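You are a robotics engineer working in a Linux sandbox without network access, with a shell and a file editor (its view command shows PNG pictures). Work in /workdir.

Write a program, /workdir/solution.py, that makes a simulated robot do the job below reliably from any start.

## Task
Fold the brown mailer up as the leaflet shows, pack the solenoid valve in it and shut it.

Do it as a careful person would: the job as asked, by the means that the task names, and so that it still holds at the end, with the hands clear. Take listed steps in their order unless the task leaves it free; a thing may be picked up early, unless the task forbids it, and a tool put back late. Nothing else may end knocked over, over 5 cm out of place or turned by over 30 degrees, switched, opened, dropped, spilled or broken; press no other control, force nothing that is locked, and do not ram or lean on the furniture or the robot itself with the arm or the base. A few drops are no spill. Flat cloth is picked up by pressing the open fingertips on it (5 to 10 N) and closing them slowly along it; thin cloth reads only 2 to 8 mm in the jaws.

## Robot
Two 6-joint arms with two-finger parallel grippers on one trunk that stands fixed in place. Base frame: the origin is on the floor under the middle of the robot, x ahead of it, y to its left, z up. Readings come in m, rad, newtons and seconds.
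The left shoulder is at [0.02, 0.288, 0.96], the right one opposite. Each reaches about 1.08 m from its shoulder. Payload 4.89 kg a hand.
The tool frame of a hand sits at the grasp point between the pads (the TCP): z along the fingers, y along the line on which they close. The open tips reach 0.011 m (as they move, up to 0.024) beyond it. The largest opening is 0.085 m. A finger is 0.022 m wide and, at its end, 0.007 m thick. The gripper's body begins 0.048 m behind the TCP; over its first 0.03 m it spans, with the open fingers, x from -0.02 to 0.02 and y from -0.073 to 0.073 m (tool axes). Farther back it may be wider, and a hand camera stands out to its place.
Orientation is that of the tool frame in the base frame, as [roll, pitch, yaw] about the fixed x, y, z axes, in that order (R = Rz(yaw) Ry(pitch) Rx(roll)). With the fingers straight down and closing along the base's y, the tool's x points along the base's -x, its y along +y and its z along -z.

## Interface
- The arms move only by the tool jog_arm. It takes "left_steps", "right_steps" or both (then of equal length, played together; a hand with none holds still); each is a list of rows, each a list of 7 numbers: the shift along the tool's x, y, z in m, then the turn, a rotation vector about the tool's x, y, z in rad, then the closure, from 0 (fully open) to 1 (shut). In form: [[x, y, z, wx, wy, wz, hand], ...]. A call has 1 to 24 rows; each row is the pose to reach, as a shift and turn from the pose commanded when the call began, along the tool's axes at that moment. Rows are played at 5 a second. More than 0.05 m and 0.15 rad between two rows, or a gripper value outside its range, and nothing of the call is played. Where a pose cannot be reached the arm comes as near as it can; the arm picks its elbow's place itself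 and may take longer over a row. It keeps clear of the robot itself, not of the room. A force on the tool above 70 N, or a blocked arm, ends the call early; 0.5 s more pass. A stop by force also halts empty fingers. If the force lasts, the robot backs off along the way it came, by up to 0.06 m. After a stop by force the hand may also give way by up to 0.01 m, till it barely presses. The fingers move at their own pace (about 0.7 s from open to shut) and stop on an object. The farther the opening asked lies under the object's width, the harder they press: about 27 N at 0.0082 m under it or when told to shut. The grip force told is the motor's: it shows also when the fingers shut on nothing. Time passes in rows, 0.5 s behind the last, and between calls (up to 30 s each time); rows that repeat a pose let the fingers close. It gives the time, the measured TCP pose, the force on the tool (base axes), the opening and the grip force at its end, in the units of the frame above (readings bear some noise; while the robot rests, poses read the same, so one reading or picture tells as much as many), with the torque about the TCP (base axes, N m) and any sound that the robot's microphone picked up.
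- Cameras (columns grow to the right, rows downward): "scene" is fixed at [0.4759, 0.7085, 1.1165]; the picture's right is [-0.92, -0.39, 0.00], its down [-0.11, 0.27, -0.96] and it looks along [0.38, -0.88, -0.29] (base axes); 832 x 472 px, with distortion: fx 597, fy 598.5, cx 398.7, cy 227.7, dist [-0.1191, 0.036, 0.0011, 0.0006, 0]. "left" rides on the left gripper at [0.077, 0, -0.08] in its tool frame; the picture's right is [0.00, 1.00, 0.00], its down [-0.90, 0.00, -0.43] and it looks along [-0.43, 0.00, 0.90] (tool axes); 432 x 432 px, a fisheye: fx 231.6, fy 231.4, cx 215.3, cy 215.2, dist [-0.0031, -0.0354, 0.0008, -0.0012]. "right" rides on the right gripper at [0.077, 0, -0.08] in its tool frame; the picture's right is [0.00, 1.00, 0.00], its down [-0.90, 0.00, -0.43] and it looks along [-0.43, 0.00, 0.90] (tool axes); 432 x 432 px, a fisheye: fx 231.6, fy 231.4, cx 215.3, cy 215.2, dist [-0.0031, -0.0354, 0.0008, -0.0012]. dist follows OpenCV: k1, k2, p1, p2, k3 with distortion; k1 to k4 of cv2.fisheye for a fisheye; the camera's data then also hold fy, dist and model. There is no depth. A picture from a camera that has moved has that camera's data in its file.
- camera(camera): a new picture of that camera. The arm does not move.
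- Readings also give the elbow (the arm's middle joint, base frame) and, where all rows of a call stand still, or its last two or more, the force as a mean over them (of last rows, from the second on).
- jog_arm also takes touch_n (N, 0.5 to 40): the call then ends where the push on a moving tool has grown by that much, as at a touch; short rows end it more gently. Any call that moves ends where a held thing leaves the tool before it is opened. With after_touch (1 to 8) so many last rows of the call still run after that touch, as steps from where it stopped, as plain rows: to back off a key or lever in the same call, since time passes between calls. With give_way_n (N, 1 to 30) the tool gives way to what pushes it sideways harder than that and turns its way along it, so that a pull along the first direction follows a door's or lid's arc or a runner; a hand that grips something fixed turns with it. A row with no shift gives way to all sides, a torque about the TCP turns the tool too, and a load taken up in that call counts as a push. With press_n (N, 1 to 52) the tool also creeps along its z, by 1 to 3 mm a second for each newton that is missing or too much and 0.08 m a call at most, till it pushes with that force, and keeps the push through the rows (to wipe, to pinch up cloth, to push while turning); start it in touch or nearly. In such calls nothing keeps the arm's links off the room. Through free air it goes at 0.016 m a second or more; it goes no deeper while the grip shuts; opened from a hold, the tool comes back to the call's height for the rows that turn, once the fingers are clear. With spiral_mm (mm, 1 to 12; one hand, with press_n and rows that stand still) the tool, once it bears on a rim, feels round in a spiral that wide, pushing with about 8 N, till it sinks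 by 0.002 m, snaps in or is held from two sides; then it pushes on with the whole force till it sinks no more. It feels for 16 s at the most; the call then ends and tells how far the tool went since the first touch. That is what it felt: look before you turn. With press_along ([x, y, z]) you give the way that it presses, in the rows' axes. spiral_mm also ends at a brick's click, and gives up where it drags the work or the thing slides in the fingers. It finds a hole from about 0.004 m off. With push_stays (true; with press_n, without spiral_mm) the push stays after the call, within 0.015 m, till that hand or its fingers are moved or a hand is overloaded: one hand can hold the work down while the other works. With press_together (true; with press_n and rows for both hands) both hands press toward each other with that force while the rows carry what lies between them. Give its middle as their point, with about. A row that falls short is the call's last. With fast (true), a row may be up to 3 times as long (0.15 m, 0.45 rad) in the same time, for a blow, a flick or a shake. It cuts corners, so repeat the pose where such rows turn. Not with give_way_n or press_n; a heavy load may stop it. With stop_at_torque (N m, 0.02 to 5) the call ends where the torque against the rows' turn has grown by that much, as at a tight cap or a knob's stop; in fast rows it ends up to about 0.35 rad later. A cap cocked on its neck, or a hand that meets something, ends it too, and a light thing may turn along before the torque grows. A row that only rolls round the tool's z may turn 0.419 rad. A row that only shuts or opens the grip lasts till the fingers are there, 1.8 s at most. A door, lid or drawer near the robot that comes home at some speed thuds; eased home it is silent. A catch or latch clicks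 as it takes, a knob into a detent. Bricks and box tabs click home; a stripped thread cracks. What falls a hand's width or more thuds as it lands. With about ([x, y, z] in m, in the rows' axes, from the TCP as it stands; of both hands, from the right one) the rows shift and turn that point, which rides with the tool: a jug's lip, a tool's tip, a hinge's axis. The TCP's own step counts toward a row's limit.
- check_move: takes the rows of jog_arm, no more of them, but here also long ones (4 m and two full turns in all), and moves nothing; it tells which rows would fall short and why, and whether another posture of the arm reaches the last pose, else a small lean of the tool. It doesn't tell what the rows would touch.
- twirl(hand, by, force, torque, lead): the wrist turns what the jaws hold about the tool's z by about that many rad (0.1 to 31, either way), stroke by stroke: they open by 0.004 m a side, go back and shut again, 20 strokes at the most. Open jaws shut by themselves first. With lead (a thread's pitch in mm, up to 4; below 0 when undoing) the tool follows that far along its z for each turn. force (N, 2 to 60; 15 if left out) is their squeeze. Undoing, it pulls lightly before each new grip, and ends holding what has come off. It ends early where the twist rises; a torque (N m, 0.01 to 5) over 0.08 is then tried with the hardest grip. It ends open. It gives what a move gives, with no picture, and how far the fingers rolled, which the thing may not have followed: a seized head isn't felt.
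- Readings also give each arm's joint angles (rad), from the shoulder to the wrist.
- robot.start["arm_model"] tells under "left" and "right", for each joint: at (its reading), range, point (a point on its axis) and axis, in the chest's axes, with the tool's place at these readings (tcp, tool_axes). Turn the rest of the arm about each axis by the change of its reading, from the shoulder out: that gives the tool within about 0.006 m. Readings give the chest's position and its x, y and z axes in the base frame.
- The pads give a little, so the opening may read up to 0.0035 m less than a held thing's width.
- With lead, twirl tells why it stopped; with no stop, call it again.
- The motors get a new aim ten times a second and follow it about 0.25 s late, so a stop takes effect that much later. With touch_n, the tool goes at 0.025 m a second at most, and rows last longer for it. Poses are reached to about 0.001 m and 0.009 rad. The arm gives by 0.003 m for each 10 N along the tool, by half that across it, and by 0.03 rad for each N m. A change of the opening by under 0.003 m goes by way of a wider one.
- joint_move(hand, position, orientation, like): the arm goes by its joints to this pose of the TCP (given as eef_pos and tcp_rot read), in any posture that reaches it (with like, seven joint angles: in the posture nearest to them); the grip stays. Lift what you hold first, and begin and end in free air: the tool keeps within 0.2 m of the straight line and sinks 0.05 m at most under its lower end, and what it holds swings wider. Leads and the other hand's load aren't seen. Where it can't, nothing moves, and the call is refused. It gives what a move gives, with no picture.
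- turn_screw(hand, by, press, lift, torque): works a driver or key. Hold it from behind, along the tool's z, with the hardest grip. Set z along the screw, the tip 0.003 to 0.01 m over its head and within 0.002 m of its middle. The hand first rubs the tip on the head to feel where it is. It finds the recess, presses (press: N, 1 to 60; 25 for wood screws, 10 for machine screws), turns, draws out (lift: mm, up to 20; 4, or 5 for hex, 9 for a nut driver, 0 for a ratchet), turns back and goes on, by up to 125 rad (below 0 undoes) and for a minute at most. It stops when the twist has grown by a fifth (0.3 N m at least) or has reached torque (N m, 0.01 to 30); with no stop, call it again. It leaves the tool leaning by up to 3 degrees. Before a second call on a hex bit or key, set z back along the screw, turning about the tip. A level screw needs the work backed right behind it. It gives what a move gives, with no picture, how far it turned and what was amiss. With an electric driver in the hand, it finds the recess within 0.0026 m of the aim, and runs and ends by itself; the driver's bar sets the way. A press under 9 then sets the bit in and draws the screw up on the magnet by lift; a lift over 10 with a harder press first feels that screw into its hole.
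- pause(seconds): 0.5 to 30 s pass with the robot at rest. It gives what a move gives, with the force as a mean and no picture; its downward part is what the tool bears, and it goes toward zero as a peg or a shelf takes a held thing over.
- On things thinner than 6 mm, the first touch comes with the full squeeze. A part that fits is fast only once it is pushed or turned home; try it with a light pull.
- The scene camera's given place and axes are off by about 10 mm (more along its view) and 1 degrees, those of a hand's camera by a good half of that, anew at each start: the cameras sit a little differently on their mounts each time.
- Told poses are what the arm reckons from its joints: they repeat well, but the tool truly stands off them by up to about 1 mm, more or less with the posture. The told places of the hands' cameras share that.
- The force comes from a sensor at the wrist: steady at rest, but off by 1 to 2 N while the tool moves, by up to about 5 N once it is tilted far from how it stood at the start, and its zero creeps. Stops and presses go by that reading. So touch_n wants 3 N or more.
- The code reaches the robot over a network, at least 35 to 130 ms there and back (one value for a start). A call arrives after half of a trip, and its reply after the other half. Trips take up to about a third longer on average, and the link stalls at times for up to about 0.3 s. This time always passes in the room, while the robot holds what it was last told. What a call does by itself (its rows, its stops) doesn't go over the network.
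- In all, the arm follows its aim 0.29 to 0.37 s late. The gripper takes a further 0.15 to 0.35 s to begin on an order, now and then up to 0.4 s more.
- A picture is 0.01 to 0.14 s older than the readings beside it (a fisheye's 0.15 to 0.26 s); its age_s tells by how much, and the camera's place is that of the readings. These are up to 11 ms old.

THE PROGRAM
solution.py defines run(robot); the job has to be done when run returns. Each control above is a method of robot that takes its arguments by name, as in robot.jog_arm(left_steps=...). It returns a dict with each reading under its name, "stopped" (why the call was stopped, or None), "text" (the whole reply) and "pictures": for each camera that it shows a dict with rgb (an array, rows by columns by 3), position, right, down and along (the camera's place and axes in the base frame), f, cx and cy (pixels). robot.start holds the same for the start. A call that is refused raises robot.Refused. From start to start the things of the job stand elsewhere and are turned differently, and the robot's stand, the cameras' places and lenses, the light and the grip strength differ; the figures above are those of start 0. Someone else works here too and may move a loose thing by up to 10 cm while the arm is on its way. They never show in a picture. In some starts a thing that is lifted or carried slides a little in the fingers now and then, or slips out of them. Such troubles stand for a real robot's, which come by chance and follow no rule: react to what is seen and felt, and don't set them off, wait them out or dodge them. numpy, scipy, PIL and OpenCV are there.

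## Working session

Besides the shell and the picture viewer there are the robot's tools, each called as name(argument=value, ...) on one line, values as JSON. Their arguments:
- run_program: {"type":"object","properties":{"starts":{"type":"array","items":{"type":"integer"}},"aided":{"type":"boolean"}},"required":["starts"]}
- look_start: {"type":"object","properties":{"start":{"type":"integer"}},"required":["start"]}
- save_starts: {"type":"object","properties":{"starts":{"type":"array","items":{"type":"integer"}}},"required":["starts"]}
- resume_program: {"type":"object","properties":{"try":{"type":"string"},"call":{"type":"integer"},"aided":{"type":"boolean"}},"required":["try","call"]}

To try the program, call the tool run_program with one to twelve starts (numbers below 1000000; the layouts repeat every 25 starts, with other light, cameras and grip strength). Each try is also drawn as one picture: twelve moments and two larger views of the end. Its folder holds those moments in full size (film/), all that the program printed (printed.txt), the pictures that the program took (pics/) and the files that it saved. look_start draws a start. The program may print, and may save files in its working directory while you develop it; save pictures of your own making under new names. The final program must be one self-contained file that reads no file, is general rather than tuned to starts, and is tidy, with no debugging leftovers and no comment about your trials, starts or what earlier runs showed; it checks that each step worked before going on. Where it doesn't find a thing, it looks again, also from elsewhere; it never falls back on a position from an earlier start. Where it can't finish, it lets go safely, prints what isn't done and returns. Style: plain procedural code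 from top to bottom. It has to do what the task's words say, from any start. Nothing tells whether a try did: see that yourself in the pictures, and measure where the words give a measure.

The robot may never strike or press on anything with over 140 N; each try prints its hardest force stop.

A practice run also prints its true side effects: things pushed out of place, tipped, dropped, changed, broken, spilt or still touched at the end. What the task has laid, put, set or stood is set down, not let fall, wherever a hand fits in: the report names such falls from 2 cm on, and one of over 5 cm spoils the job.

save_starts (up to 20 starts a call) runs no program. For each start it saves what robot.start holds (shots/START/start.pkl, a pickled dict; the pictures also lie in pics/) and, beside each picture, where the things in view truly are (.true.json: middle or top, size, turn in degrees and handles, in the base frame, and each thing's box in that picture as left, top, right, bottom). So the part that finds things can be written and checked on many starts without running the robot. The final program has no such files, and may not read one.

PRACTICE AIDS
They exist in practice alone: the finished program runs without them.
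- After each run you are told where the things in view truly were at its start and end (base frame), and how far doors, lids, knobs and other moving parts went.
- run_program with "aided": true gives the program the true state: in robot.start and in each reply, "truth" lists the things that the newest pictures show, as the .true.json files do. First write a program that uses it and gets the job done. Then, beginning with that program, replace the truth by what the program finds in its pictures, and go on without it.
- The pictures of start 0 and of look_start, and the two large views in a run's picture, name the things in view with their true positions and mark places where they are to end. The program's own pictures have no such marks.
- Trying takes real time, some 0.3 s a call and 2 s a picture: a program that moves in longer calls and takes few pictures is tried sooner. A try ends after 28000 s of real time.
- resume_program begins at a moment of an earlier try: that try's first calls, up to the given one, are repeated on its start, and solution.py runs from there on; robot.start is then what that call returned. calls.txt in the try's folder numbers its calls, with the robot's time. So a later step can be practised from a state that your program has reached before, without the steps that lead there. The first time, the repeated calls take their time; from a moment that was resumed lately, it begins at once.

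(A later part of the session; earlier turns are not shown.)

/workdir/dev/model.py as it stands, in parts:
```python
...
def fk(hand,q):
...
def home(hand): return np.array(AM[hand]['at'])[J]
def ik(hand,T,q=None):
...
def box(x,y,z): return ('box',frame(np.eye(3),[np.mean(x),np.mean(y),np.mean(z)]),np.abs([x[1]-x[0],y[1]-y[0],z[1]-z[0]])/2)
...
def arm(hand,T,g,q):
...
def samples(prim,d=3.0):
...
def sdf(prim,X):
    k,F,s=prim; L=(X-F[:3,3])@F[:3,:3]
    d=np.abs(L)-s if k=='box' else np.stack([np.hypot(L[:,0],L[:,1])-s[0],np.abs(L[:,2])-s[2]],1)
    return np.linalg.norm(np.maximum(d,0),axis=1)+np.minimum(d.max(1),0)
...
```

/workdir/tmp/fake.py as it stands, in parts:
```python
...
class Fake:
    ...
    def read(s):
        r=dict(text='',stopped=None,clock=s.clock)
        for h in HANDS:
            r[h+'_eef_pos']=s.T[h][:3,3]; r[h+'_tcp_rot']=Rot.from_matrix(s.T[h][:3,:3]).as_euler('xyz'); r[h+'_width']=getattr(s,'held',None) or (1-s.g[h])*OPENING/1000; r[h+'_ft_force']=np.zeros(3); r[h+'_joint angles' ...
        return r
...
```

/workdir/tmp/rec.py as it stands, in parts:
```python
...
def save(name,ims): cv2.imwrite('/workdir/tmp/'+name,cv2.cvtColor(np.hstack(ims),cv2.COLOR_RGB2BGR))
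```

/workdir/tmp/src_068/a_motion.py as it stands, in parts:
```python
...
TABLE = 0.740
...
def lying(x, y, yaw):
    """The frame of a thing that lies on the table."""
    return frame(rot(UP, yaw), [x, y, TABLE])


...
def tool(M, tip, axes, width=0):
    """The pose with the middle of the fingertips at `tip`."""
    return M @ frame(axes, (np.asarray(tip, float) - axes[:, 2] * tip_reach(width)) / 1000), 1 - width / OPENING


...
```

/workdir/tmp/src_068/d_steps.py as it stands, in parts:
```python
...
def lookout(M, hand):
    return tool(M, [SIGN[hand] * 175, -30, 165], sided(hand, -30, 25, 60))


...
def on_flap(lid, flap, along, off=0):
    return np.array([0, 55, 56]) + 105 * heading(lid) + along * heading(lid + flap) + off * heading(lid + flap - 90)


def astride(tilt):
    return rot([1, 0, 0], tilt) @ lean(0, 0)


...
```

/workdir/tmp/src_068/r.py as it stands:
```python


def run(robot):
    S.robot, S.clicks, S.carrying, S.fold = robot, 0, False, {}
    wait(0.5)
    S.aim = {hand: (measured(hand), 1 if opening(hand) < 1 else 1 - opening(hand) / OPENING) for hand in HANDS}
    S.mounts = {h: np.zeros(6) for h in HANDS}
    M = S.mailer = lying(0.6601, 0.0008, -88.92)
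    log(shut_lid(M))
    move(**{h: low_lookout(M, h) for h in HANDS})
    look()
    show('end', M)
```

```bash
cd /workdir && cat src/dbg.py src/r.py build.sh rl.sh res.py final.py; cat dev/model.py; cat tmp/fake.py
```

```text
import pickle
SHORT = {'front wall': 'F', 'back wall': 'B', 'lid': 'lid', 'tuck flap': 'tuck', 'left front ear': 'LFe', 'right front ear': 'RFe', 'left back ear': 'LBe', 'right back ear': 'RBe',
         'left outer wall': 'Lo', 'left wall top': 'Lt', 'left inner wall': 'Li', 'right outer wall': 'Ro', 'right wall top': 'Rt', 'right inner wall': 'Ri', 'left lid wing': 'Lw', 'right lid wing': 'Rw'}
D = SimpleNamespace(calls=0, truth={}, records=[], last_look=-9)


def log(*a):
    with open('log.txt', 'a') as f:
        print(*a, file=f)


def take_truth(r):
    for t in r.get('truth', []):
        D.truth[t['name']] = t


def note():
    D.calls += 1
    D.truth = {}
    take_truth(S.last)
    extra = [l for l in S.last['text'].split('\n') if not l.startswith(('stops so far', 'clock', 'chest', 'left_', 'right_', 'left joints', 'right joints'))]
    if extra:
        log('   !', D.calls, [e[:110] for e in extra], *([h[0], np.round(S.last[h + '_ft_force']), np.round(S.last[h + '_torque'], 1)] for h in HANDS if S.last['stopped']))


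def true_frame():
    t = D.truth
    m = t['brown mailer']
    yaw = np.radians(m['yaw'])
    c = np.array(m['centre'])
    num = 0j
    for name, p in {'left outer wall': -93.2, 'right outer wall': 93.2, 'front wall': -54j, 'back wall': 54j}.items():
        if 'brown mailer ' + name in t:
            d = np.array(t['brown mailer ' + name]['pivot']) - c
            num += complex(d[0], d[1]) * np.conj(p)
    if num != 0:
        yaw += 0.5 * np.angle(num * np.exp(-1j * yaw))
    return lying(c[0], c[1], np.degrees(yaw))


def show(label, M=None):
    t = D.truth
    s = f"[{D.calls} {S.last.get('clock', 0):.0f}s] {label}:"
    if 'brown mailer' in t:
        m = t['brown mailer']
        s += f" box {m['centre']} y{m['yaw']:.0f}" + (f" t{m['tilt']}" if m['tilt'] else '')
    s += ' ' + ' '.join(f"{k}={t['brown mailer ' + n]['now']:.0f}" for n, k in SHORT.items() if 'brown mailer ' + n in t and abs(t['brown mailer ' + n]['now']) > 2.5)
    if M is not None and 'solenoid valve' in t and label in ('gripped', 'touched', 'set down', 'shut'):
        v = t['solenoid valve']
        s += ' VALVE %s t%s' % (np.round(to_local(M, v['centre'])).tolist(), v['tilt'])
    if M is not None:
        for h in HANDS:
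            tip = to_local(M, to_base(measured(h), UP * tip_reach(opening(h))))
            F = M[:3, :3].T @ np.array(S.last.get(h + '_mean force', S.last[h + '_ft_force']))
            if tip[2] < 155:
                s += ' | %s %.0f,%.0f,%.1f F%.0f,%.0f,%.0f w%.0f' % (h[0], *tip, *F, opening(h))
    log(s)


def keep(hand, reply):
    D.calls += 1
    if D.last_look != D.calls - 1:
        D.truth = {}
    D.last_look = D.calls
    take_truth(reply)
    D.records.append(dict(call=D.calls, hand=hand, last={k: v for k, v in S.last.items() if k != 'pictures'}, truth=reply.get('truth'), pic=reply['pictures'][hand],
                          fold=dict(S.fold), mailer=getattr(S, 'mailer', None), edge=getattr(S, 'edge', None), mounts=dict(S.mounts)))


def compare(label, *more):
    s = f"[{D.calls} {S.last.get('clock', 0):.0f}s] == {label} at {S.mailer[0, 3] - S.edge if S.edge else 0:.3f},{S.mailer[1, 3]:.3f},{yaw_of(S.mailer):.1f}"
    if 'brown mailer' in D.truth:
        T = true_frame()
        s += ' err %.1f,%.1f,%.1f' % (*to_local(T, S.mailer[:3, 3])[:2], wrap(yaw_of(S.mailer) - yaw_of(T)))
    for n, a in S.fold.items():
        k = n.replace(' wing', ' lid wing')
        t = D.truth.get('brown mailer ' + k)
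        if more and isinstance(more[-1], dict) and n in more[-1] or t and abs(t['now'] - a) > 6:
            s += f" {SHORT[k]}={a:.0f}" + (f"/{t['now']:.0f}" if t else '')
    log(s, *[m for m in more if not isinstance(m, dict)])


_run = run


def run(robot):
    try:
        _run(robot)
    finally:
        pickle.dump(D.records, open('records.pkl', 'wb'))


def run(robot):
    S.robot, S.clicks, S.carrying, S.fold = robot, 0, False, {}
    S.last = robot.start
    take_truth(robot.start)
    log(robot.start['text'])
    log(robot.start['stopped'])
    show('start', lying(0.683, 0.116, -89))
#!/bin/bash
# usage: build.sh RUNFILE...   (development build with dbg.py)
cd /workdir; cat src/a_motion.py src/b_model.py src/c_vision.py src/d_steps.py > solution.py
for f in "$@"; do cat src/$f.py >> solution.py; done; python3 -m py_compile solution.py
#!/bin/bash
# compact log of a run: rl.sh RUN [width]
grep -v "scan " /workdir/runs/$1/log.txt | sed -E "s/box \[([^]]*)\]/\1/; s/, 0\.741//; s/ (LFe|RFe|LBe|RBe|Lo|Ro)=(89|90|91)\b//g; s/; the commanded pose[^']*//; s/array//g" | cut -c1-${2:-220}
#!/usr/bin/env python3
# usage: res.py RUN CALL < steps   builds solution.py that resumes with the state of RUN just after CALL
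import sys, pickle, subprocess, textwrap, numpy as np, glob
run, call = sys.argv[1], int(sys.argv[2])
recs = pickle.load(open(f'/workdir/runs/{run}/records.pkl', 'rb'))
r = next((r for r in recs if r['call'] > call), recs[-1])
body = sys.stdin.read()
src = f'''

def run(robot):
    S.robot, S.clicks, S.carrying, S.fold = robot, 0, False, { {k: round(float(v), 1) for k, v in r['fold'].items()} }
    D.calls = {call}
    wait(0.5)
    S.aim = {{hand: (measured(hand), 1 if opening(hand) < 1 else 1 - opening(hand) / OPENING) for hand in HANDS}}
    S.mounts = {{h: np.array(v) for h, v in { {h: np.round(v, 3).tolist() for h, v in r['mounts'].items()} }.items()}}
    S.mailer, S.edge, S.views = np.array({r['mailer'].tolist()}), {r['edge']}, []
    try:
{textwrap.indent(body, ' ' * 8)}
        print('finished')
    except (Failed, robot.Refused) as trouble:
        print('Not done', trouble)
'''
open('/workdir/src/r.py', 'w').write(src)
subprocess.run(['./build.sh', 'e_run', 'r', 'dbg'], cwd='/workdir')
"""Builds the final solution.py from src/ without the development aids."""
import ast, re, builtins
text = ''.join(open(f'src/{n}.py').read() for n in ('a_motion', 'b_model', 'c_vision', 'd_steps', 'e_run'))
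lines = [l for l in text.split('\n') if not re.match(r'\s*(show\(|note\(\)|log\(|compare\(|keep\()', l)]
text = '\n'.join(lines)
old = '''    views = []
    for hand in hands:
        reply = S.robot.camera(camera=hand)
        views.append(as_view(hand, reply['pictures'][hand]))
    return views
'''
assert old in text
text = text.replace(old, "    return [as_view(hand, S.robot.camera(camera=hand)['pictures'][hand]) for hand in hands]\n")
open('solution.py', 'w').write(text)
tree = ast.parse(text)
defined = {n.name for n in tree.body if isinstance(n, (ast.FunctionDef, ast.ClassDef))}
for n in tree.body:
    if isinstance(n, ast.Assign):
        defined |= {m.id for t in n.targets for m in ast.walk(t) if isinstance(m, ast.Name)}
used = {n.id for n in ast.walk(tree) if isinstance(n, ast.Name) and isinstance(n.ctx, ast.Load)}
print('unused:', defined - used - {'run'})
for f in tree.body:
    if isinstance(f, ast.FunctionDef):
        stored = {n.id for n in ast.walk(f) if isinstance(n, ast.Name) and isinstance(n.ctx, ast.Store)} | {a.arg for a in ast.walk(f) if isinstance(a, ast.arg)}
        loaded = {n.id for n in ast.walk(f) if isinstance(n, ast.Name) and isinstance(n.ctx, ast.Load)}
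        inner = {n.name for n in ast.walk(f) if isinstance(n, ast.FunctionDef)} | {n.name for n in ast.walk(f) if isinstance(n, ast.ExceptHandler)}
        if stored - loaded - {'_'}:
            print('unused in', f.name, stored - loaded - {'_'})
        unknown = loaded - stored - inner - defined - set(dir(builtins)) - {'np', 'cv2', 're', 'Rotation', 'SimpleNamespace'}
        if unknown:
            print('unknown in', f.name, unknown)
print(len(text.split('\n')), 'lines')
import pickle, numpy as np, cv2
from PIL import Image
exec(open('/workdir/dev/base.py').read()); exec(open('/workdir/dev/card.py').read())
AM = pickle.load(open('/workdir/shots/0/start.pkl','rb'))['arm_model']
J=[0,1,3,4,5,6]
def fk(hand,q):
    m=AM[hand]; T=np.eye(4); pts=[]; axs=[]
    for k,j in enumerate(J):
        p=np.array(m['point'][j])+[0,0,.96]; a=unit(m['axis'][j])
        pts.append(T[:3,:3]@p+T[:3,3]); axs.append(T[:3,:3]@a)
        R=Rot.from_rotvec(a*(q[k]-m['at'][j])).as_matrix()
        T=T@frame(R,p-R@p)
    A=Rot.from_matrix(np.array(m['tool_axes']).T).as_matrix()
    return T@frame(A,np.array(m['tcp'])+[0,0,.96]),np.array(pts),np.array(axs)
def home(hand): return np.array(AM[hand]['at'])[J]
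def ik(hand,T,q=None):
    q=home(hand) if q is None else q.copy(); rg=np.array(AM[hand]['range'])[J]
    for it in range(80):
        F,p,a=fk(hand,q)
        e=np.r_[T[:3,3]-F[:3,3],0.3*Rot.from_matrix(T[:3,:3]@F[:3,:3].T).as_rotvec()]
        if np.linalg.norm(e)<1e-4: break
        Jm=np.vstack([np.cross(a,F[:3,3]-p).T,0.3*a.T])
        d=Jm.T@np.linalg.solve(Jm@Jm.T+1e-4*np.eye(6),e)
        q=np.clip(q+d*min(1,0.25/np.abs(d).max()),rg[:,0],rg[:,1])
    return q,np.linalg.norm(e)
def box(x,y,z): return ('box',frame(np.eye(3),[np.mean(x),np.mean(y),np.mean(z)]),np.abs([x[1]-x[0],y[1]-y[0],z[1]-z[0]])/2)
def bar(a,b,hx,t):
    a=np.array([0,*a]);b=np.array([0,*b]);z=unit(b-a);x=np.array([1.,0,0])
    return ('box',frame(np.column_stack([x,np.cross(z,x),z]),(a+b)/2),np.array([hx,t,np.linalg.norm(b-a)/2+t*0.6]))
def gripper(g):
    h=42.7*(1-g); t=tip_reach(g)*1000; P={}
    th=np.arctan2(37,44)-np.arctan2(h-5.7,t-11+44)
    for s,n in((1,'+'),(-1,'-')):
        P['pad'+n]=box((-11,11),(s*h,s*(h+7.5)),(t-37.5,t))
        P['back'+n]=box((-7.5,7.5),(s*(h+7.5),s*(h+13.5)),(t-42,t-6))
        P['knuckle'+n]=bar((s*(h+9),t-44.5),(s*(h+25.5),t-51),13.5,6)
        P['spring'+n]=bar((s*13.2,-77),(s*(h+7.5),t-44.5),18,6)
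        P['coupler'+n]=bar((s*(h+25.5),t-51),(s*(30.6+31.5*np.cos(th)+4.1*np.sin(th)),-83+31.5*np.sin(th)-4.1*np.cos(th)),13.5,7)
    P['palm']=box((-20,20),(-28,28),(-78,-48)); P['body']=box((-30,30),(-42,42),(-100,-72))
    P['cyl']=('cyl',frame(np.eye(3),[0,0,-195]),np.array([40,40,100]))
    c=frame(rot([0,1,0],-25.5),[84,0,-94]); P['camera']=('box',c,np.array([16,16,16]))
    P['strut']=('box',frame(rot([0,1,0],-28),[55,0,-115]),np.array([28,5,5]))
    P['bbox']=box((-56,-37),(-20,20),(-125,-85))
    return P
def cyl(a,b,r):
    z=unit(b-a);x=unit(np.cross(z,[0.3,0.5,0.81]))
    return ('cyl',frame(np.column_stack([x,np.cross(z,x),z]),(a+b)/2),np.array([r,r,np.linalg.norm(b-a)/2]))
def mm(T): T=T.copy(); T[:3,3]*=1000; return T
def arm(hand,T,g,q):
    P={n:(k,mm(T)@F,s) for n,(k,F,s) in gripper(g).items()}
    _,p,a=fk(hand,q); p=p*1000
    w=p[5]+unit(p[5]-mm(T)[:3,3])*100
    P['w2']=cyl(w,p[4]+unit(p[4]-w)*55,40)
    P['w1']=cyl(p[4],p[3]+unit(p[3]-p[4])*58,42)
    P['fore']=cyl(p[3],p[2],43)
    P['upper']=cyl(p[2]+a[1]*0+ (p[1]-p[2])@a[1]*a[1],p[1],58)
    return P
def samples(prim,d=3.0):
    k,F,s=prim
    if k=='box':
        d=d if s.max()<32 else 6
        g=[np.linspace(-v,v,max(2,int(2*v/d)+1)) for v in s]; X=np.stack(np.meshgrid(*g,indexing='ij'),-1).reshape(-1,3)
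        X=X[(np.abs(np.abs(X)-s)<1e-6).any(1)]
    else:
        t=np.linspace(0,2*np.pi,24,endpoint=False); z=np.linspace(-s[2],s[2],int(s[2]/6)+2)
        X=np.array([[s[0]*np.cos(a),s[0]*np.sin(a),b] for a in t for b in z]+[[0,0,s[2]],[0,0,-s[2]]])
    return X@F[:3,:3].T+F[:3,3]
def sdf(prim,X):
    k,F,s=prim; L=(X-F[:3,3])@F[:3,:3]
    d=np.abs(L)-s if k=='box' else np.stack([np.hypot(L[:,0],L[:,1])-s[0],np.abs(L[:,2])-s[2]],1)
    return np.linalg.norm(np.maximum(d,0),axis=1)+np.minimum(d.max(1),0)
_PS={}
def panel_points(n):
    if n not in _PS:
        o=np.array(PANELS[n][3],np.float32); lo,hi=o.min(0),o.max(0)
        G=np.stack(np.meshgrid(np.arange(lo[0],hi[0],3),np.arange(lo[1],hi[1],3)),-1).reshape(-1,2)
        G=[p for p in G if cv2.pointPolygonTest(o,(float(p[0]),float(p[1])),False)>=0]
        for a,b in zip(o,np.roll(o,1,0)): G+=list(np.linspace(a,b,int(np.linalg.norm(a-b)/2)+2))
        _PS[n]=np.c_[np.array(G),np.zeros(len(G))]
    return _PS[n]
Q={h:home(h) for h in HANDS}
def check(M,edge,fold,left=None,right=None,label='',near=8,quiet=False):
    arms={}; out=[]
    for h,p in zip(HANDS,(left,right)):
        if p is None: continue
        q,e=ik(h,p[0],Q[h])
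        if e>2e-3: q,e=ik(h,p[0])
        Q[h]=q; arms[h]=arm(h,p[0],p[1],q)
        if e>1e-3: out.append(f'{h[0]} UNREACH {e*1000:.0f} q{np.round(q,1)}')
        elif q[2]<0.35 or abs(np.sin(q[4]))<0.3 or abs(q[5])>2.9 or q[3]<-1 or q[3]>4.6: out.append(f'{h[0]} limit q{np.round(q,2)}')
        low=[]
        for n,pr in arms[h].items():
            X=samples(pr); d=sdf(box((edge*1000,1400),(-900,900),(710,740)),X).min(); low.append((d,n))
        d,n=min(low)
        if d<near and not n.startswith('pad'): out.append(f'{h[0]}:{n}-table {d:.0f}')
        elif d<1: out.append(f'{h[0]}:{n}-table {d:.0f}')
        for pn,F in panel_frames(fold).items():
            F=mm(M)@F; X=panel_points(pn)@F[:3,:3].T+F[:3,3]
            d,n=min((sdf(pr,X).min()-1.5,n) for n,pr in arms[h].items() if np.linalg.norm(pr[1][:3,3]-X.mean(0))<np.linalg.norm(pr[2])+150 or n=='pad+')
            if d<near: out.append(f'{h[0]}:{n}~{pn} {d:.0f}')
    if len(arms)==2:
        XS={n:samples(p) for n,p in arms['left'].items()}
        d,a,b=min((sdf(pb,XS[a]).min(),a,b) for a,pa in arms['left'].items() for b,pb in arms['right'].items() if np.linalg.norm(pa[1][:3,3]-pb[1][:3,3])<np.linalg.norm(pa[2])+np.linalg.norm(pb[2])+80 or a==b=='cyl')
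        out.append(f'HANDS {d:.0f} ({a},{b})' if d<40 else '')
    if not quiet: print(label,' | '.join(o for o in out if o))
    return arms
def draw(M,edge,fold,arms,az=-60,el=25,size=(480,400),scale=0.9,at=(0,20,90)):
    Mi=np.linalg.inv(mm(M)); faces=[]
    for n,F in panel_frames(fold).items():
        o=np.c_[np.array(PANELS[n][3]),np.zeros(len(PANELS[n][3]))]; faces.append((o@F[:3,:3].T+F[:3,3],(200,150,90)))
    for h,P in arms.items():
        for n,(k,F,s) in P.items():
            if n=='upper': continue
            F=Mi@F; col=(90,110,160) if h=='left' else (150,90,110)
            if k=='box':
                for i in range(3):
                    for sg in(-1,1):
                        c=np.zeros((4,3));c[:,i]=sg;c[:,(i+1)%3]=[-1,1,1,-1];c[:,(i+2)%3]=[-1,-1,1,1]
                        faces.append(((c*s)@F[:3,:3].T+F[:3,3],col))
            else:
                t=np.linspace(0,2*np.pi,13);r=np.c_[np.cos(t),np.sin(t),0*t]
                for i in range(12): faces.append(((np.array([r[i]+[0,0,1],r[i+1]+[0,0,1],r[i+1]-[0,0,1],r[i]-[0,0,1]])*s)@F[:3,:3].T+F[:3,3],col))
                for sg in(-1,1): faces.append((((r[:12]+[0,0,sg])*s)@F[:3,:3].T+F[:3,3],col))
    t=np.array([[edge*1000,-400,739.5,1],[edge*1000,400,739.5,1],[1050,400,739.5,1],[1050,-400,739.5,1]])@Mi.T; faces.append((t[:,:3],(110,170,170)))
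    a,e=np.radians([az,el]); v=np.array([np.cos(e)*np.cos(a),np.cos(e)*np.sin(a),np.sin(e)]); r=unit(np.cross([0,0,1],v)); u=np.cross(v,r)
    W,H=size; im=np.full((H,W,3),255,np.uint8); Z=np.full((H,W),-1e9); yy,xx=np.mgrid[:H,:W]
    for P,col in faces:
        P=P-at; q=np.c_[P@r*scale+W/2,H/2-P@u*scale,P@v]; n=sum(np.cross(q[i]-q[0],q[i+1]-q[0]) for i in range(1,len(q)-1))
        if abs(n[2])<1e-6: continue
        m=np.zeros((H,W),np.uint8); pts=np.round(q[:,:2]).astype(np.int32); cv2.fillPoly(m,[pts],1); cv2.polylines(m,[pts],True,2)
        i=np.nonzero(m); z=np.clip(q[0,2]-(n[0]*(i[1]-q[0,0])+n[1]*(i[0]-q[0,1]))/n[2],q[:,2].min(),q[:,2].max()); k=z>Z[i]; i=(i[0][k],i[1][k])
        Z[i]=z[k]; im[i]=(np.array(col)*(0.6+0.4*abs(unit(n)@unit([0.3,-0.5,1]))))[None]*np.where(m[i]==2,0.55,1)[:,None]
    return im
def sheet(ims,cols=3,path='/workdir/tmp/a.png'):
    while len(ims)%cols: ims.append(ims[0]*0)
    Image.fromarray(np.vstack([np.hstack(ims[i:i+cols]) for i in range(0,len(ims),cols)])).save(path)
def place(edge,over,y=0.0):
    """mailer frame with the table edge at mailer Y=over (mm)"""
    return frame(rot([0,0,1],-90),[edge-over/1000,y,TABLE])
def aim(az,tilt,roll=0):
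    """tool axes z,y: hand stands towards az (deg, 0=+X, -90=front), tilted from upright; roll 0 = camera on the low side"""
    R=rot([0,0,1],az)@rot([0,1,0],tilt)@np.array([[1,0,0],[0,-1,0],[0,0,-1.]])@rot([0,0,1],roll)
    return R[:,2],R[:,1]
def cloud(folds,skip=()):
    X=[]
    for fold in folds:
        for pn,F in panel_frames(fold).items():
            if pn not in skip: X.append(panel_points(pn)[::2]@F[:3,:3].T+F[:3,3])
    return np.vstack(X)
_G={}
def clear(T,g,X,skip=('pad+','pad-','back+','back-')):
    """T in the mailer's frame"""
    if g not in _G: _G[g]=gripper(g)
    L=(X-T[:3,3]*1000)@T[:3,:3]
    return min((sdf(p,L).min()-1.5,n) for n,p in _G[g].items() if n not in skip)
I4=np.eye(4)
# kinematic stand-in: reach, joint limits, hand-hand and hand-table clearance
import pickle, numpy as np, cv2, sys
from scipy.spatial.transform import Rotation as Rot
for f in ('a_motion','b_model','c_vision','d_steps','e_run'): exec(open(f'/workdir/src/{f}.py').read())
_src=open('/workdir/dev/model.py').read()
_src=_src[_src.index("AM = "):_src.index("_PS={}")].replace("t=tip_reach(g)*1000","t=tip_reach(OPENING*(1-g))").replace("def mm(","def _mm(").replace("mm(T)@","_mm(T)@").replace("-mm(T)","-_mm(T)").replace("J=[0,1,3,4,5,6]","JJ=[0,1,3,4,5,6]").replace("(J)","(JJ)").replace("[J]","[JJ]")
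exec(_src)
_GS={}
def card_cloud(M,fold):
    out={}
    for n,F in part_frames(M,fold).items():
        if n not in _GS: _GS[n]=np.vstack([face_points(MAILER[n],4),MAILER[n].rim])
        out[n]=placed(F,_GS[n])*1000
    return out
class Fake:
    def __init__(s,start=7):
        st=pickle.load(open(f'/workdir/shots/{start}/start.pkl','rb')); s.start=dict(st,text='',stopped=None)
        s.q={h:np.array(st[h+'_joint angles'])[JJ] for h in HANDS}
        s.T={h:frame(Rot.from_euler('xyz',st[h+'_tcp_rot']).as_matrix(),st[h+'_eef_pos']) for h in HANDS}; s.g={h:0 for h in HANDS}
        s.label='';s.n=0;s.clock=0;s.edge=0.6;s.card=None;s.verbose=False;s.bad=0
    def read(s):
        r=dict(text='',stopped=None,clock=s.clock)
        for h in HANDS:
            r[h+'_eef_pos']=s.T[h][:3,3]; r[h+'_tcp_rot']=Rot.from_matrix(s.T[h][:3,:3]).as_euler('xyz'); r[h+'_width']=getattr(s,'held',None) or (1-s.g[h])*OPENING/1000; r[h+'_ft_force']=np.zeros(3); r[h+'_joint angles']=s.q[h]
        return r
    def pause(s,seconds): s.clock+=seconds; return s.read()
    def jog_arm(s,**kw):
        s.n+=1; steps={h:kw[h+'_steps'] for h in HANDS if h+'_steps' in kw}; T0=dict(s.T); msgs={}
        n=len(next(iter(steps.values()))); s.clock+=0.2*n+0.7
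        def say(k,v,t):
            if k not in msgs or v<msgs[k][0]: msgs[k]=v,t
        for i in range(n):
            for h,rows in steps.items():
                r=rows[i]; T=T0[h]@frame(Rot.from_rotvec(r[3:6]).as_matrix(),r[:3]); d=gap(T,s.T[h])
                if d[0]>0.05 or d[1]>0.15: say(h+'step',0,f'{h[0]} STEP {d}')
                s.T[h]=T; s.g[h]=r[6]; q,e=ik(h,T,s.q[h]); s.q[h]=q
                if e>1e-3: say(h+'reach',-e,f'{h[0]} UNREACH {e*1000:.0f} row{i} q{np.round(q,1)}')
                elif q[2]<0.3 or abs(np.sin(q[4]))<0.3 or abs(q[5])>2.9 or q[3]<-1 or q[3]>4.6: say(h+'lim',0,f'{h[0]} limit row{i} q{np.round(q,2)}')
            if i%2 and i<n-1: continue
            A={h:arm(h,s.T[h],round(s.g[h],2),s.q[h]) for h in HANDS}
            X={h:{n_:samples(p,6) for n_,p in A[h].items()} for h in HANDS}
            for h in steps:
                d,nm=min((sdf(box((s.edge*1000,1400),(-900,900),(710,740)),x).min(),n_) for n_,x in X[h].items() if not n_.startswith(('pad','back')))
                if d<6: say(h+'table',d,f'{h[0]}:{nm}-table {d:.0f} row{i}')
                if s.card is not None:
                    for pn,C in s.card.items():
                        d,nm=min((sdf(p,C).min()-1.5,n_) for n_,p in A[h].items() if n_=='pad+' or np.linalg.norm(p[1][:3,3]-C.mean(0))<np.linalg.norm(p[2])+130)
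                        if d<s.near: say(h+pn,d,f'{h[0]}:{nm}~{pn} {d:.0f} r{i}')
            d,a,b=min((sdf(pb,X['left'][a]).min(),a,b) for a,pa in A['left'].items() for b,pb in A['right'].items() if a==b=='cyl' or np.linalg.norm(pa[1][:3,3]-pb[1][:3,3])<np.linalg.norm(pa[2])+np.linalg.norm(pb[2])+40)
            if d<25: say('hands',d,f'HANDS {d:.0f} ({a},{b}) row{i}')
        if msgs:
            s.bad+=1
            import traceback
            where=[f'{f.name}:{f.lineno}' for f in traceback.extract_stack() if f.name not in('<module>','move','jog_arm')]
            print(s.label,s.n,' '.join(where),' | '.join(t for _,t in msgs.values()))
        return s.read()
def note(): pass
def show(*a): pass
def log(*a): pass
def begin(start=7,edge=0.6):
    S.robot=Fake(start); S.robot.edge=S.edge=edge; S.last=S.robot.read(); S.clicks=0; S.robot.near=3
    S.aim={h:(measured(h),0) for h in HANDS}; return S.robot
```

```bash
cd /workdir && cat > tmp/c1.py <<'EOF'
exec(open('/workdir/tmp/fake.py').read())
def clear_tab(hand,pose,q0,edge):
    q,e=ik(hand,pose[0],q0)
    A=arm(hand,pose[0],round(pose[1],2),q)
    ds={n:sdf(box((edge*1000,1400),(-900,900),(710,740)),samples(p,6)).min() for n,p in A.items() if n in('w1','w2','fore','cyl','camera','body')}
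    return q,e,ds
for edge in (0.564,0.578,0.62,0.67):
  for dx,y in ((0.078,0),(0.078,-0.04),(0.078,0.04),(0.078,0.08),(0.078,0.116),(0.099,0),(0.099,0.116),(0.06,0),(0.06,0.116)):
    M=lying(edge+dx,y,-90)
    pinch = lambda lid, flap, width=0, along=10: tool(M, on_flap(lid, flap, along), astride(lid + flap), width)
    q=home('right'); out=[]
    q,_=ik('right',lookout(M,'right')[0],q)
    for key in ((0,0),(-3, 10), (-8, 25), (-10, 45), (-10, 60), (-10, 80), (-10, 101),(3,88),(15, 76), (30, 61), (40, 52), (48, 45)):
        q,e,ds=clear_tab('right',pinch(*key),q,edge)
        n=min(ds,key=ds.get)
        if key in((-10,80),(-10,101),(15,76),(30,61),(48,45)): out.append(f'{key}:{n} {ds[n]:.0f}')
        if key==(-10,101): qq=q
    print(edge,dx,y,' '.join(out),np.round(qq,2))
EOF
python3 tmp/c1.py
```

```text
0.564 0.078 0 (-10, 80):w1 125 (-10, 101):w1 17 (15, 76):w1 41 (30, 61):w1 54 (48, 45):w1 64 [ 0.6   1.11  1.58  4.28  2.17 -1.58]
0.564 0.078 -0.04 (-10, 80):w1 128 (-10, 101):w1 21 (15, 76):w1 48 (30, 61):w1 62 (48, 45):w1 72 [ 0.53  1.09  1.67  4.35  2.11 -1.58]
0.564 0.078 0.04 (-10, 80):w1 124 (-10, 101):w1 14 (15, 76):w1 35 (30, 61):w1 48 (48, 45):w1 58 [ 0.65  1.15  1.47  4.21  2.23 -1.58]
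0.564 0.078 0.08 (-10, 80):w1 123 (-10, 101):w1 13 (15, 76):w1 30 (30, 61):w1 43 (48, 45):w1 52 [ 0.71  1.19  1.35  4.14  2.28 -1.59]
0.564 0.078 0.116 (-10, 80):w1 123 (-10, 101):w1 13 (15, 76):w1 27 (30, 61):w1 39 (48, 45):w1 49 [ 0.75  1.23  1.24  4.06  2.32 -1.59]
0.564 0.099 0 (-10, 80):w1 122 (-10, 101):w1 13 (15, 76):w1 27 (30, 61):w1 38 (48, 45):w1 46 [ 0.58  1.13  1.53  4.25  2.15 -1.58]
0.564 0.099 0.116 (-10, 80):w1 122 (-10, 101):w1 13 (15, 76):w1 16 (30, 61):w1 23 (48, 45):w1 31 [ 0.73  1.25  1.18  4.03  2.3  -1.59]
0.564 0.06 0 (-10, 80):w1 130 (-10, 101):w1 25 (15, 76):w1 53 (30, 61):w1 68 (48, 45):w1 79 [ 0.62  1.1   1.62  4.31  2.19 -1.58]
0.564 0.06 0.116 (-10, 80):w1 126 (-10, 101):w1 15 (15, 76):w1 39 (30, 61):w1 53 (48, 45):w1 64 [ 0.77  1.22  1.28  4.09  2.34 -1.59]
0.578 0.078 0 (-10, 80):w1 126 (-10, 101):w1 18 (15, 76):w1 43 (30, 61):w1 56 (48, 45):w1 66 [ 0.58  1.12  1.55  4.26  2.15 -1.58]
0.578 0.078 -0.04 (-10, 80):w1 128 (-10, 101):w1 22 (15, 76):w1 50 (30, 61):w1 64 (48, 45):w1 74 [ 0.52  1.09  1.64  4.33  2.09 -1.58]
0.578 0.078 0.04 (-10, 80):w1 124 (-10, 101):w1 15 (15, 76):w1 36 (30, 61):w1 50 (48, 45):w1 60 [ 0.64  1.16  1.44  4.19  2.21 -1.58]
0.578 0.078 0.08 (-10, 80):w1 124 (-10, 101):w1 13 (15, 76):w1 31 (30, 61):w1 44 (48, 45):w1 54 [ 0.69  1.2   1.32  4.11  2.26 -1.59]
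0.578 0.078 0.116 (-10, 80):w1 123 (-10, 101):w1 13 (15, 76):w1 28 (30, 61):w1 40 (48, 45):w1 50 [ 0.74  1.25  1.2   4.04  2.31 -1.59]
0.578 0.099 0 (-10, 80):w1 122 (-10, 101):w1 14 (15, 76):w1 28 (30, 61):w1 40 (48, 45):w1 48 [ 0.56  1.14  1.49  4.23  2.13 -1.58]
0.578 0.099 0.116 (-10, 80):w1 122 (-10, 101):w1 13 (15, 76):w1 16 (30, 61):w1 25 (48, 45):w1 32 [ 0.71  1.27  1.15  4.01  2.28 -1.59]
0.578 0.06 0 (-10, 80):w1 131 (-10, 101):w1 27 (15, 76):w1 55 (30, 61):w1 70 (48, 45):w1 81 [ 0.6   1.11  1.59  4.29  2.17 -1.58]
0.578 0.06 0.116 (-10, 80):w1 126 (-10, 101):w1 16 (15, 76):w1 40 (30, 61):w1 55 (48, 45):w1 66 [ 0.75  1.23  1.25  4.07  2.32 -1.59]
0.62 0.078 0 (-10, 80):w1 127 (-10, 101):w1 20 (15, 76):w1 47 (30, 61):w1 62 (48, 45):w1 72 [ 0.54  1.16  1.44  4.19  2.12 -1.58]
0.62 0.078 -0.04 (-10, 80):w1 130 (-10, 101):w1 26 (15, 76):w1 54 (30, 61):w1 70 (48, 45):w1 80 [ 0.48  1.13  1.54  4.25  2.05 -1.58]
0.62 0.078 0.04 (-10, 80):w1 125 (-10, 101):w1 17 (15, 76):w1 41 (30, 61):w1 55 (48, 45):w1 65 [ 0.6   1.2   1.33  4.12  2.17 -1.58]
0.62 0.078 0.08 (-10, 80):w1 124 (-10, 101):w1 14 (15, 76):w1 36 (30, 61):w1 49 (48, 45):w1 59 [ 0.65  1.24  1.21  4.05  2.22 -1.58]
0.62 0.078 0.116 (-10, 80):w1 123 (-10, 101):w1 13 (15, 76):w1 32 (30, 61):w1 45 (48, 45):w1 55 [ 0.69  1.29  1.09  3.97  2.26 -1.59]
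0.62 0.099 0 (-10, 80):w1 123 (-10, 101):w1 14 (15, 76):w1 33 (30, 61):w1 45 (48, 45):w1 54 [ 0.53  1.18  1.38  4.15  2.1  -1.58]
0.62 0.099 0.116 (-10, 80):w1 121 (-10, 101):w1 13 (15, 76):w1 19 (30, 61):w1 29 (48, 45):w1 37 [ 0.67  1.32  1.02  3.93  2.24 -1.58]
0.62 0.06 0 (-10, 80):w1 133 (-10, 101):w1 30 (15, 76):w1 60 (30, 61):w1 76 (48, 45):w1 87 [ 0.56  1.14  1.49  4.22  2.13 -1.58]
0.62 0.06 0.116 (-10, 80):w1 127 (-10, 101):w1 18 (15, 76):w1 45 (30, 61):w1 60 (48, 45):w1 71 [ 0.71  1.27  1.14  4.    2.28 -1.59]
0.67 0.078 0 (-10, 80):w1 129 (-10, 101):w1 24 (15, 76):w1 53 (30, 61):w1 68 (48, 45):w1 79 [ 0.5   1.21  1.3   4.1   2.07 -1.58]
0.67 0.078 -0.04 (-10, 80):w1 132 (-10, 101):w1 30 (15, 76):w1 60 (30, 61):w1 76 (48, 45):w1 87 [ 0.45  1.17  1.4   4.16  2.02 -1.58]
0.67 0.078 0.04 (-10, 80):w1 127 (-10, 101):w1 19 (15, 76):w1 46 (30, 61):w1 61 (48, 45):w1 72 [ 0.56  1.25  1.19  4.03  2.13 -1.58]
0.67 0.078 0.08 (-10, 80):w1 125 (-10, 101):w1 17 (15, 76):w1 41 (30, 61):w1 55 (48, 45):w1 65 [ 0.61  1.3   1.06  3.95  2.18 -1.58]
0.67 0.078 0.116 (-10, 80):w1 124 (-10, 101):w1 14 (15, 76):w1 36 (30, 61):w1 50 (48, 45):w1 61 [ 0.65  1.36  0.92  3.87  2.22 -1.58]
0.67 0.099 0 (-10, 80):w1 124 (-10, 101):w1 15 (15, 76):w1 38 (30, 61):w1 51 (48, 45):w1 61 [ 0.49  1.23  1.23  4.06  2.06 -1.58]
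0.67 0.099 0.116 (-10, 80):w1 122 (-10, 101):w1 13 (15, 76):w1 24 (30, 61):w1 34 (48, 45):w1 42 [ 0.63  1.39  0.84  3.83  2.2  -1.58]
0.67 0.06 0 (-10, 80):w1 135 (-10, 101):w1 34 (15, 76):w1 66 (30, 61):w1 82 (48, 45):w1 94 [ 0.52  1.19  1.35  4.13  2.09 -1.58]
0.67 0.06 0.116 (-10, 80):w1 128 (-10, 101):w1 21 (15, 76):w1 49 (30, 61):w1 65 (48, 45):w1 77 [ 0.66  1.33  0.99  3.91  2.24 -1.58]
```

```bash
cd /workdir && ls runs/068_start231 runs/068_start231/pics | head -120; cat runs/068_start231/printed.txt | head -30; sed -n 145,262p runs/068_start231/calls.txt | cut -c1-150
```

```text
runs/068_start231:
calls.txt
film
film.png
pics
printed.txt
solution.py

runs/068_start231/pics:
000_left.json
000_left.png
000_right.json
000_right.png
000_scene.json
000_scene.png
002_left.json
002_left.png
003_right.json
003_right.png
006_left.json
006_left.png
007_right.json
007_right.png
009_left.json
009_left.png
011_right.json
011_right.png
013_left.json
013_left.png
014_right.json
014_right.png
017_left.json
017_left.png
018_right.json
018_right.png
025_left.json
025_left.png
026_right.json
026_right.png
034_left.json
034_left.png
035_right.json
035_right.png
043_left.json
043_left.png
044_right.json
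044_right.png
060_left.json
060_left.png
061_right.json
061_right.png
073_left.json
073_left.png
074_right.json
074_right.png
090_left.json
090_left.png
091_right.json
091_right.png
107_left.json
107_left.png
108_right.json
108_right.png
119_left.json
119_left.png
120_right.json
120_right.png
130_left.json
130_left.png
131_right.json
131_right.png
156_left.json
156_left.png
157_right.json
157_right.png
176_left.json
176_left.png
177_right.json
177_right.png
183_left.json
183_left.png
184_right.json
184_right.png
186_right.json
186_right.png
189_right.json
189_right.png
191_right.json
191_right.png
194_left.json
194_left.png
195_right.json
195_right.png
197_right.json
197_right.png
205_left.json
205_left.png
206_right.json
206_right.png
208_left.json
208_left.png
209_right.json
209_right.png
211_right.json
211_right.png
213_right.json
213_right.png
215_right.json
215_right.png
225_left.json
225_left.png
226_right.json
226_right.png
228_right.json
228_right.png
236_left.json
236_left.png
237_right.json
237_right.png
239_left.json
Not done: shutting the lid (it did not stay folded: lid, tuck flap).
145 294.8 s camera
146 298.2 s jog_arm
147 299.9 s jog_arm
148 301.9 s jog_arm
149 303.8 s jog_arm
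150 305.7 s jog_arm
151 305.8 s camera
152 305.9 s camera
153 308.7 s jog_arm
154 308.8 s camera
155 310.7 s jog_arm
156 310.8 s camera
157 313.7 s jog_arm
158 313.8 s camera
159 315.4 s jog_arm
160 317.9 s jog_arm
161 318.0 s camera
162 318.1 s camera
163 320.2 s jog_arm
164 320.3 s camera
165 322.1 s jog_arm
166 324.9 s jog_arm
167 326.7 s jog_arm
168 329.4 s jog_arm
169 331.3 s jog_arm
170 333.5 s jog_arm
171 333.5 s camera
172 333.6 s camera
173 335.0 s jog_arm
174 335.1 s camera
175 335.2 s camera
176 338.2 s jog_arm
177 338.3 s camera
178 340.3 s jog_arm
179 340.4 s camera
180 343.6 s jog_arm
181 343.7 s camera
182 344.9 s jog_arm
183 346.9 s jog_arm
184 349.2 s jog_arm
185 350.1 s jog_arm
186 353.2 s jog_arm
187 355.5 s jog_arm
188 356.9 s jog_arm
189 358.6 s jog_arm
190 358.7 s camera
191 358.8 s camera
192 360.9 s jog_arm
193 361.0 s camera
194 362.8 s jog_arm
195 365.6 s jog_arm
196 367.4 s jog_arm
197 370.1 s jog_arm
198 372.0 s jog_arm
199 374.2 s jog_arm
200 374.2 s camera
201 374.3 s camera
202 376.6 s jog_arm
203 376.6 s camera
204 376.7 s camera
205 380.4 s jog_arm
206 380.4 s camera
207 381.6 s jog_arm
208 383.5 s jog_arm
209 385.8 s jog_arm
210 386.8 s jog_arm
211 389.5 s jog_arm
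212 390.6 s jog_arm
213 390.7 s camera
214 394.1 s jog_arm
215 395.4 s jog_arm
216 397.2 s jog_arm
217 399.9 s jog_arm
218 401.3 s jog_arm
219 403.2 s jog_arm
220 403.3 s camera
221 403.4 s camera
222 405.5 s jog_arm
223 405.5 s camera
224 407.3 s jog_arm
225 411.4 s jog_arm
226 413.4 s jog_arm
227 417.1 s jog_arm
228 421.7 s pause
229 424.0 s jog_arm
230 428.9 s jog_arm
231 430.1 s jog_arm
232 430.1 s camera
233 430.2 s camera
234 434.6 s jog_arm
235 436.6 s jog_arm
236 440.3 s jog_arm
237 444.9 s pause
238 447.2 s jog_arm
239 452.1 s jog_arm
240 453.3 s jog_arm
241 453.3 s camera
242 453.4 s camera
243 457.7 s jog_arm
244 459.4 s jog_arm
245 461.5 s jog_arm
246 463.5 s jog_arm
247 467.2 s jog_arm
248 469.3 s jog_arm
249 470.9 s jog_arm
250 472.4 s jog_arm
251 476.5 s jog_arm
252 476.6 s camera
253 476.7 s camera
254 482.6 s jog_arm
255 484.4 s jog_arm
256 486.5 s jog_arm
257 488.4 s jog_arm
258 492.2 s jog_arm
259 494.3 s jog_arm
260 495.9 s jog_arm
261 497.4 s jog_arm
262 501.5 s jog_arm
```

```bash
cd /workdir && cat > tmp/c2.py <<'EOF'
exec(open('/workdir/tmp/fake.py').read())
np.set_printoptions(precision=3,suppress=True,linewidth=150)
def info(q,edge):
    T,p,a=fk('right',q)
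    print('tcp',T[:3,3],'z axis',T[:3,2])
    for i in range(6): print('  j',i,p[i]-[edge,0,TABLE],a[i])
info(np.array([0.723,1.248,1.164,3.976,2.316,-1.567]),0.578)
for edge,dx,y in ((0.578,0.078,0),(0.564,0.086,0.04),(0.67,0.078,0)):
    M=lying(edge+dx,y,-90)
    pinch = lambda lid, flap, width=0, along=10: tool(M, on_flap(lid, flap, along), astride(lid + flap), width)
    q,_=ik('right',lookout(M,'right')[0],home('right'))
    for key in ((0,0),(-3, 10), (-8, 25), (-10, 45), (-10, 60), (-10, 80), (-10, 101)):
        q,e=ik('right',pinch(*key)[0],q)
    print(edge,dx,y); info(q,edge)
EOF
python3 tmp/c2.py; ls runs/068_start231/film; ls runs | tail -8
```

```text
tcp [0.712 0.115 0.901] z axis [ 1.    -0.022 -0.005]
  j 0 [-0.518 -0.42   0.22 ] [0. 0. 1.]
  j 1 [-0.609 -0.317  0.22 ] [-0.662  0.75   0.   ]
  j 2 [-0.22  -0.148  0.355] [-0.662  0.75  -0.   ]
  j 3 [-0.025  0.025  0.063] [ 0.662 -0.75  -0.   ]
  j 4 [-0.109  0.12   0.063] [-0.005 -0.005 -1.   ]
  j 5 [-0.008  0.118  0.162] [ 1.    -0.022 -0.005]
0.578 0.078 0
tcp [ 0.695 -0.     0.899] z axis [1.    0.    0.017]
  j 0 [-0.518 -0.42   0.22 ] [0. 0. 1.]
  j 1 [-0.594 -0.305  0.22 ] [-0.551  0.835  0.   ]
  j 2 [-0.202 -0.203  0.404] [-0.551  0.835 -0.   ]
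  j 3 [-0.053 -0.105  0.055] [ 0.551 -0.835  0.   ]
  j 4 [-0.123  0.001  0.055] [ 0.017  0.012 -1.   ]
  j 5 [-0.025 -0.     0.156] [1.    0.    0.017]
0.564 0.086 0.04
tcp [0.689 0.04  0.899] z axis [1.    0.    0.017]
  j 0 [-0.504 -0.42   0.22 ] [0. 0. 1.]
  j 1 [-0.587 -0.31   0.22 ] [-0.602  0.798  0.   ]
  j 2 [-0.198 -0.18   0.392] [-0.602  0.798  0.   ]
  j 3 [-0.039 -0.06   0.055] [ 0.602 -0.798  0.   ]
  j 4 [-0.115  0.041  0.055] [ 0.017  0.013 -1.   ]
  j 5 [-0.017  0.04   0.156] [1.    0.    0.017]
0.67 0.078 0
tcp [ 0.787 -0.     0.899] z axis [1.    0.    0.017]
  j 0 [-0.61 -0.42  0.22] [0. 0. 1.]
  j 1 [-0.677 -0.299  0.22 ] [-0.482  0.876  0.   ]
  j 2 [-0.265 -0.222  0.371] [-0.482  0.876  0.   ]
  j 3 [-0.062 -0.11   0.055] [ 0.482 -0.876 -0.   ]
  j 4 [-0.123  0.001  0.055] [ 0.017  0.01  -1.   ]
  j 5 [-0.025 -0.     0.156] [1.    0.    0.017]
00_0s.png
01_25s.png
02_47s.png
03_78s.png
04_106s.png
05_138s.png
06_176s.png
07_230s.png
08_294s.png
09_366s.png
10_452s.png
11_531s.png
068_start229
068_start230
068_start231
068_start232
068_start233
068_start234
068_start235
069_start231
```

```bash
cd /workdir && cat runs/068_start231/pics/215_right.json | head -50; cat tmp/rec.py; cat sheet.py | head -40
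```

```text
{"position": [0.8809, -0.1946, 0.8631], "right": [-0.0036, 0.9984, 0.0551], "down": [0.7615, -0.0329, 0.6473], "along": [0.6482, 0.0443, -0.7602], "f": 231.6, "cx": 215.3, "cy": 215.2, "fy": 231.4, "dist": [-0.0031, -0.0354, 0.0008, -0.0012], "model": "fisheye", "age_s": 0.196}import pickle, numpy as np, cv2, sys
for f in ('a_motion','b_model','c_vision','d_steps','e_run','dbg'): exec(open(f'/workdir/src/{f}.py').read())
def log(*a): print(*a)
def load(run):
    return pickle.load(open(f'/workdir/runs/{run}/records.pkl','rb'))
def view_of(r):
    S.last=r['last']; S.mounts=r['mounts']; S.edge=r['edge']
    v=as_view(r['hand'],r['pic']); v.rgb=r['pic']['rgb']; return v
def truth_of(rs):
    D.truth={}
    for r in rs: take_truth({'truth':r['truth'] or []})
    fold={n.replace('lid wing','wing'):D.truth['brown mailer '+n]['now'] for n in SHORT if 'brown mailer '+n in D.truth}
    return true_frame(),fold
def overlay(v,M,fold,k=2,match=True):
    im=cv2.resize(v.rgb,None,fx=k,fy=k,interpolation=cv2.INTER_CUBIC)
    fr=part_frames(M,fold); m=covered(v,fr)
    for c in cv2.findContours(m,cv2.RETR_LIST,cv2.CHAIN_APPROX_NONE)[0]:
        for p in c[::4,0]: cv2.circle(im,(int(p[0]*k+k/2),int(p[1]*k+k/2)),0,(255,255,0),-1)
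    if match:
        for name,pts,n,f in outline_matches(v,fr,5):
            for p in f: cv2.circle(im,(int(p[0]*k+k/2),int(p[1]*k+k/2)),1,(255,0,0) if name in('lid','tuck flap') else (0,0,255),-1)
    return im
def save(name,ims): cv2.imwrite('/workdir/tmp/'+name,cv2.cvtColor(np.hstack(ims),cv2.COLOR_RGB2BGR))
"""sheet.py RUN: per start the last look into the open box and the end view; also counts the looks into the box."""
import sys, glob, json, re, os
import numpy as np
from PIL import Image, ImageDraw
run = sys.argv[1]
dirs = sorted(glob.glob(f'runs/{run}_start*'))
W = 4
sheet = Image.new('RGB', (W * 400, ((len(dirs) + W - 1) // W) * 200))
for i, d in enumerate(dirs):
    pics = sorted(glob.glob(d + '/pics/*_right.json'))
    into = []
    for p in pics:
        j = json.load(open(p))
        a = np.array(j['along']); pos = np.array(j['position'])
        if a[2] < -0.55 and a[0] > 0.6 and abs(a[1]) < 0.25 and 0.90 < pos[2] < 0.96 and int(os.path.basename(p)[:3]) > 120:
            into.append((p, pos.round(3).tolist(), a.round(2).tolist()))
    print(d, [os.path.basename(p)[:3] for p, _, _ in into], open(d + '/printed.txt').read().strip()[-60:])
    x, y = (i % W) * 400, (i // W) * 200
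    if into:
        sheet.paste(Image.open(into[-1][0][:-5] + '.png').crop((96, 60, 336, 300)).resize((200, 200)), (x, y))
    end = Image.open(sorted(glob.glob(d + '/film/*.png'))[-1])
    film = Image.open(d + '/film.png')
    sheet.paste(film.crop((960, 408, 1280, 590)).resize((200, 114)), (x + 200, y + 40))
    ImageDraw.Draw(sheet).text((x + 205, y + 10), d.split('start')[1], fill='yellow')
sheet.save(f'tmp/sheet_{run}.png')
```

```bash
cd /workdir && python3 - <<'EOF'
from PIL import Image
import glob
fs=sorted(glob.glob('runs/068_start231/pics/*.png'))
names=[f.split('/')[-1] for f in fs]
i=names.index('208_left.png')
print(names[i:])
sel=['209_right','211_right','213_right','215_right','226_right','228_right']
sel=[n[:-4] for n in names[i+1:] if 'right' in n][:16]
W=Image.new('RGB',(4*330,4*330))
from PIL import ImageDraw
for k,n in enumerate(sel):
    im=Image.open(f'runs/068_start231/pics/{n}.png').resize((330,330)); ImageDraw.Draw(im).text((5,5),n,fill=(255,255,0)); W.paste(im,((k%4)*330,(k//4)*330))
W.save('tmp/a231.png')
EOF
```

```text
['208_left.png', '209_right.png', '211_right.png', '213_right.png', '215_right.png', '225_left.png', '226_right.png', '228_right.png', '236_left.png', '237_right.png', '239_left.png', '240_right.png', '242_right.png', '250_left.png', '257_left.png', '258_right.png', '260_right.png', '271_left.png', '272_right.png', '281_left.png', '282_right.png', '293_left.png', '294_right.png', '304_left.png', '305_right.png', '316_left.png', '317_right.png']
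```

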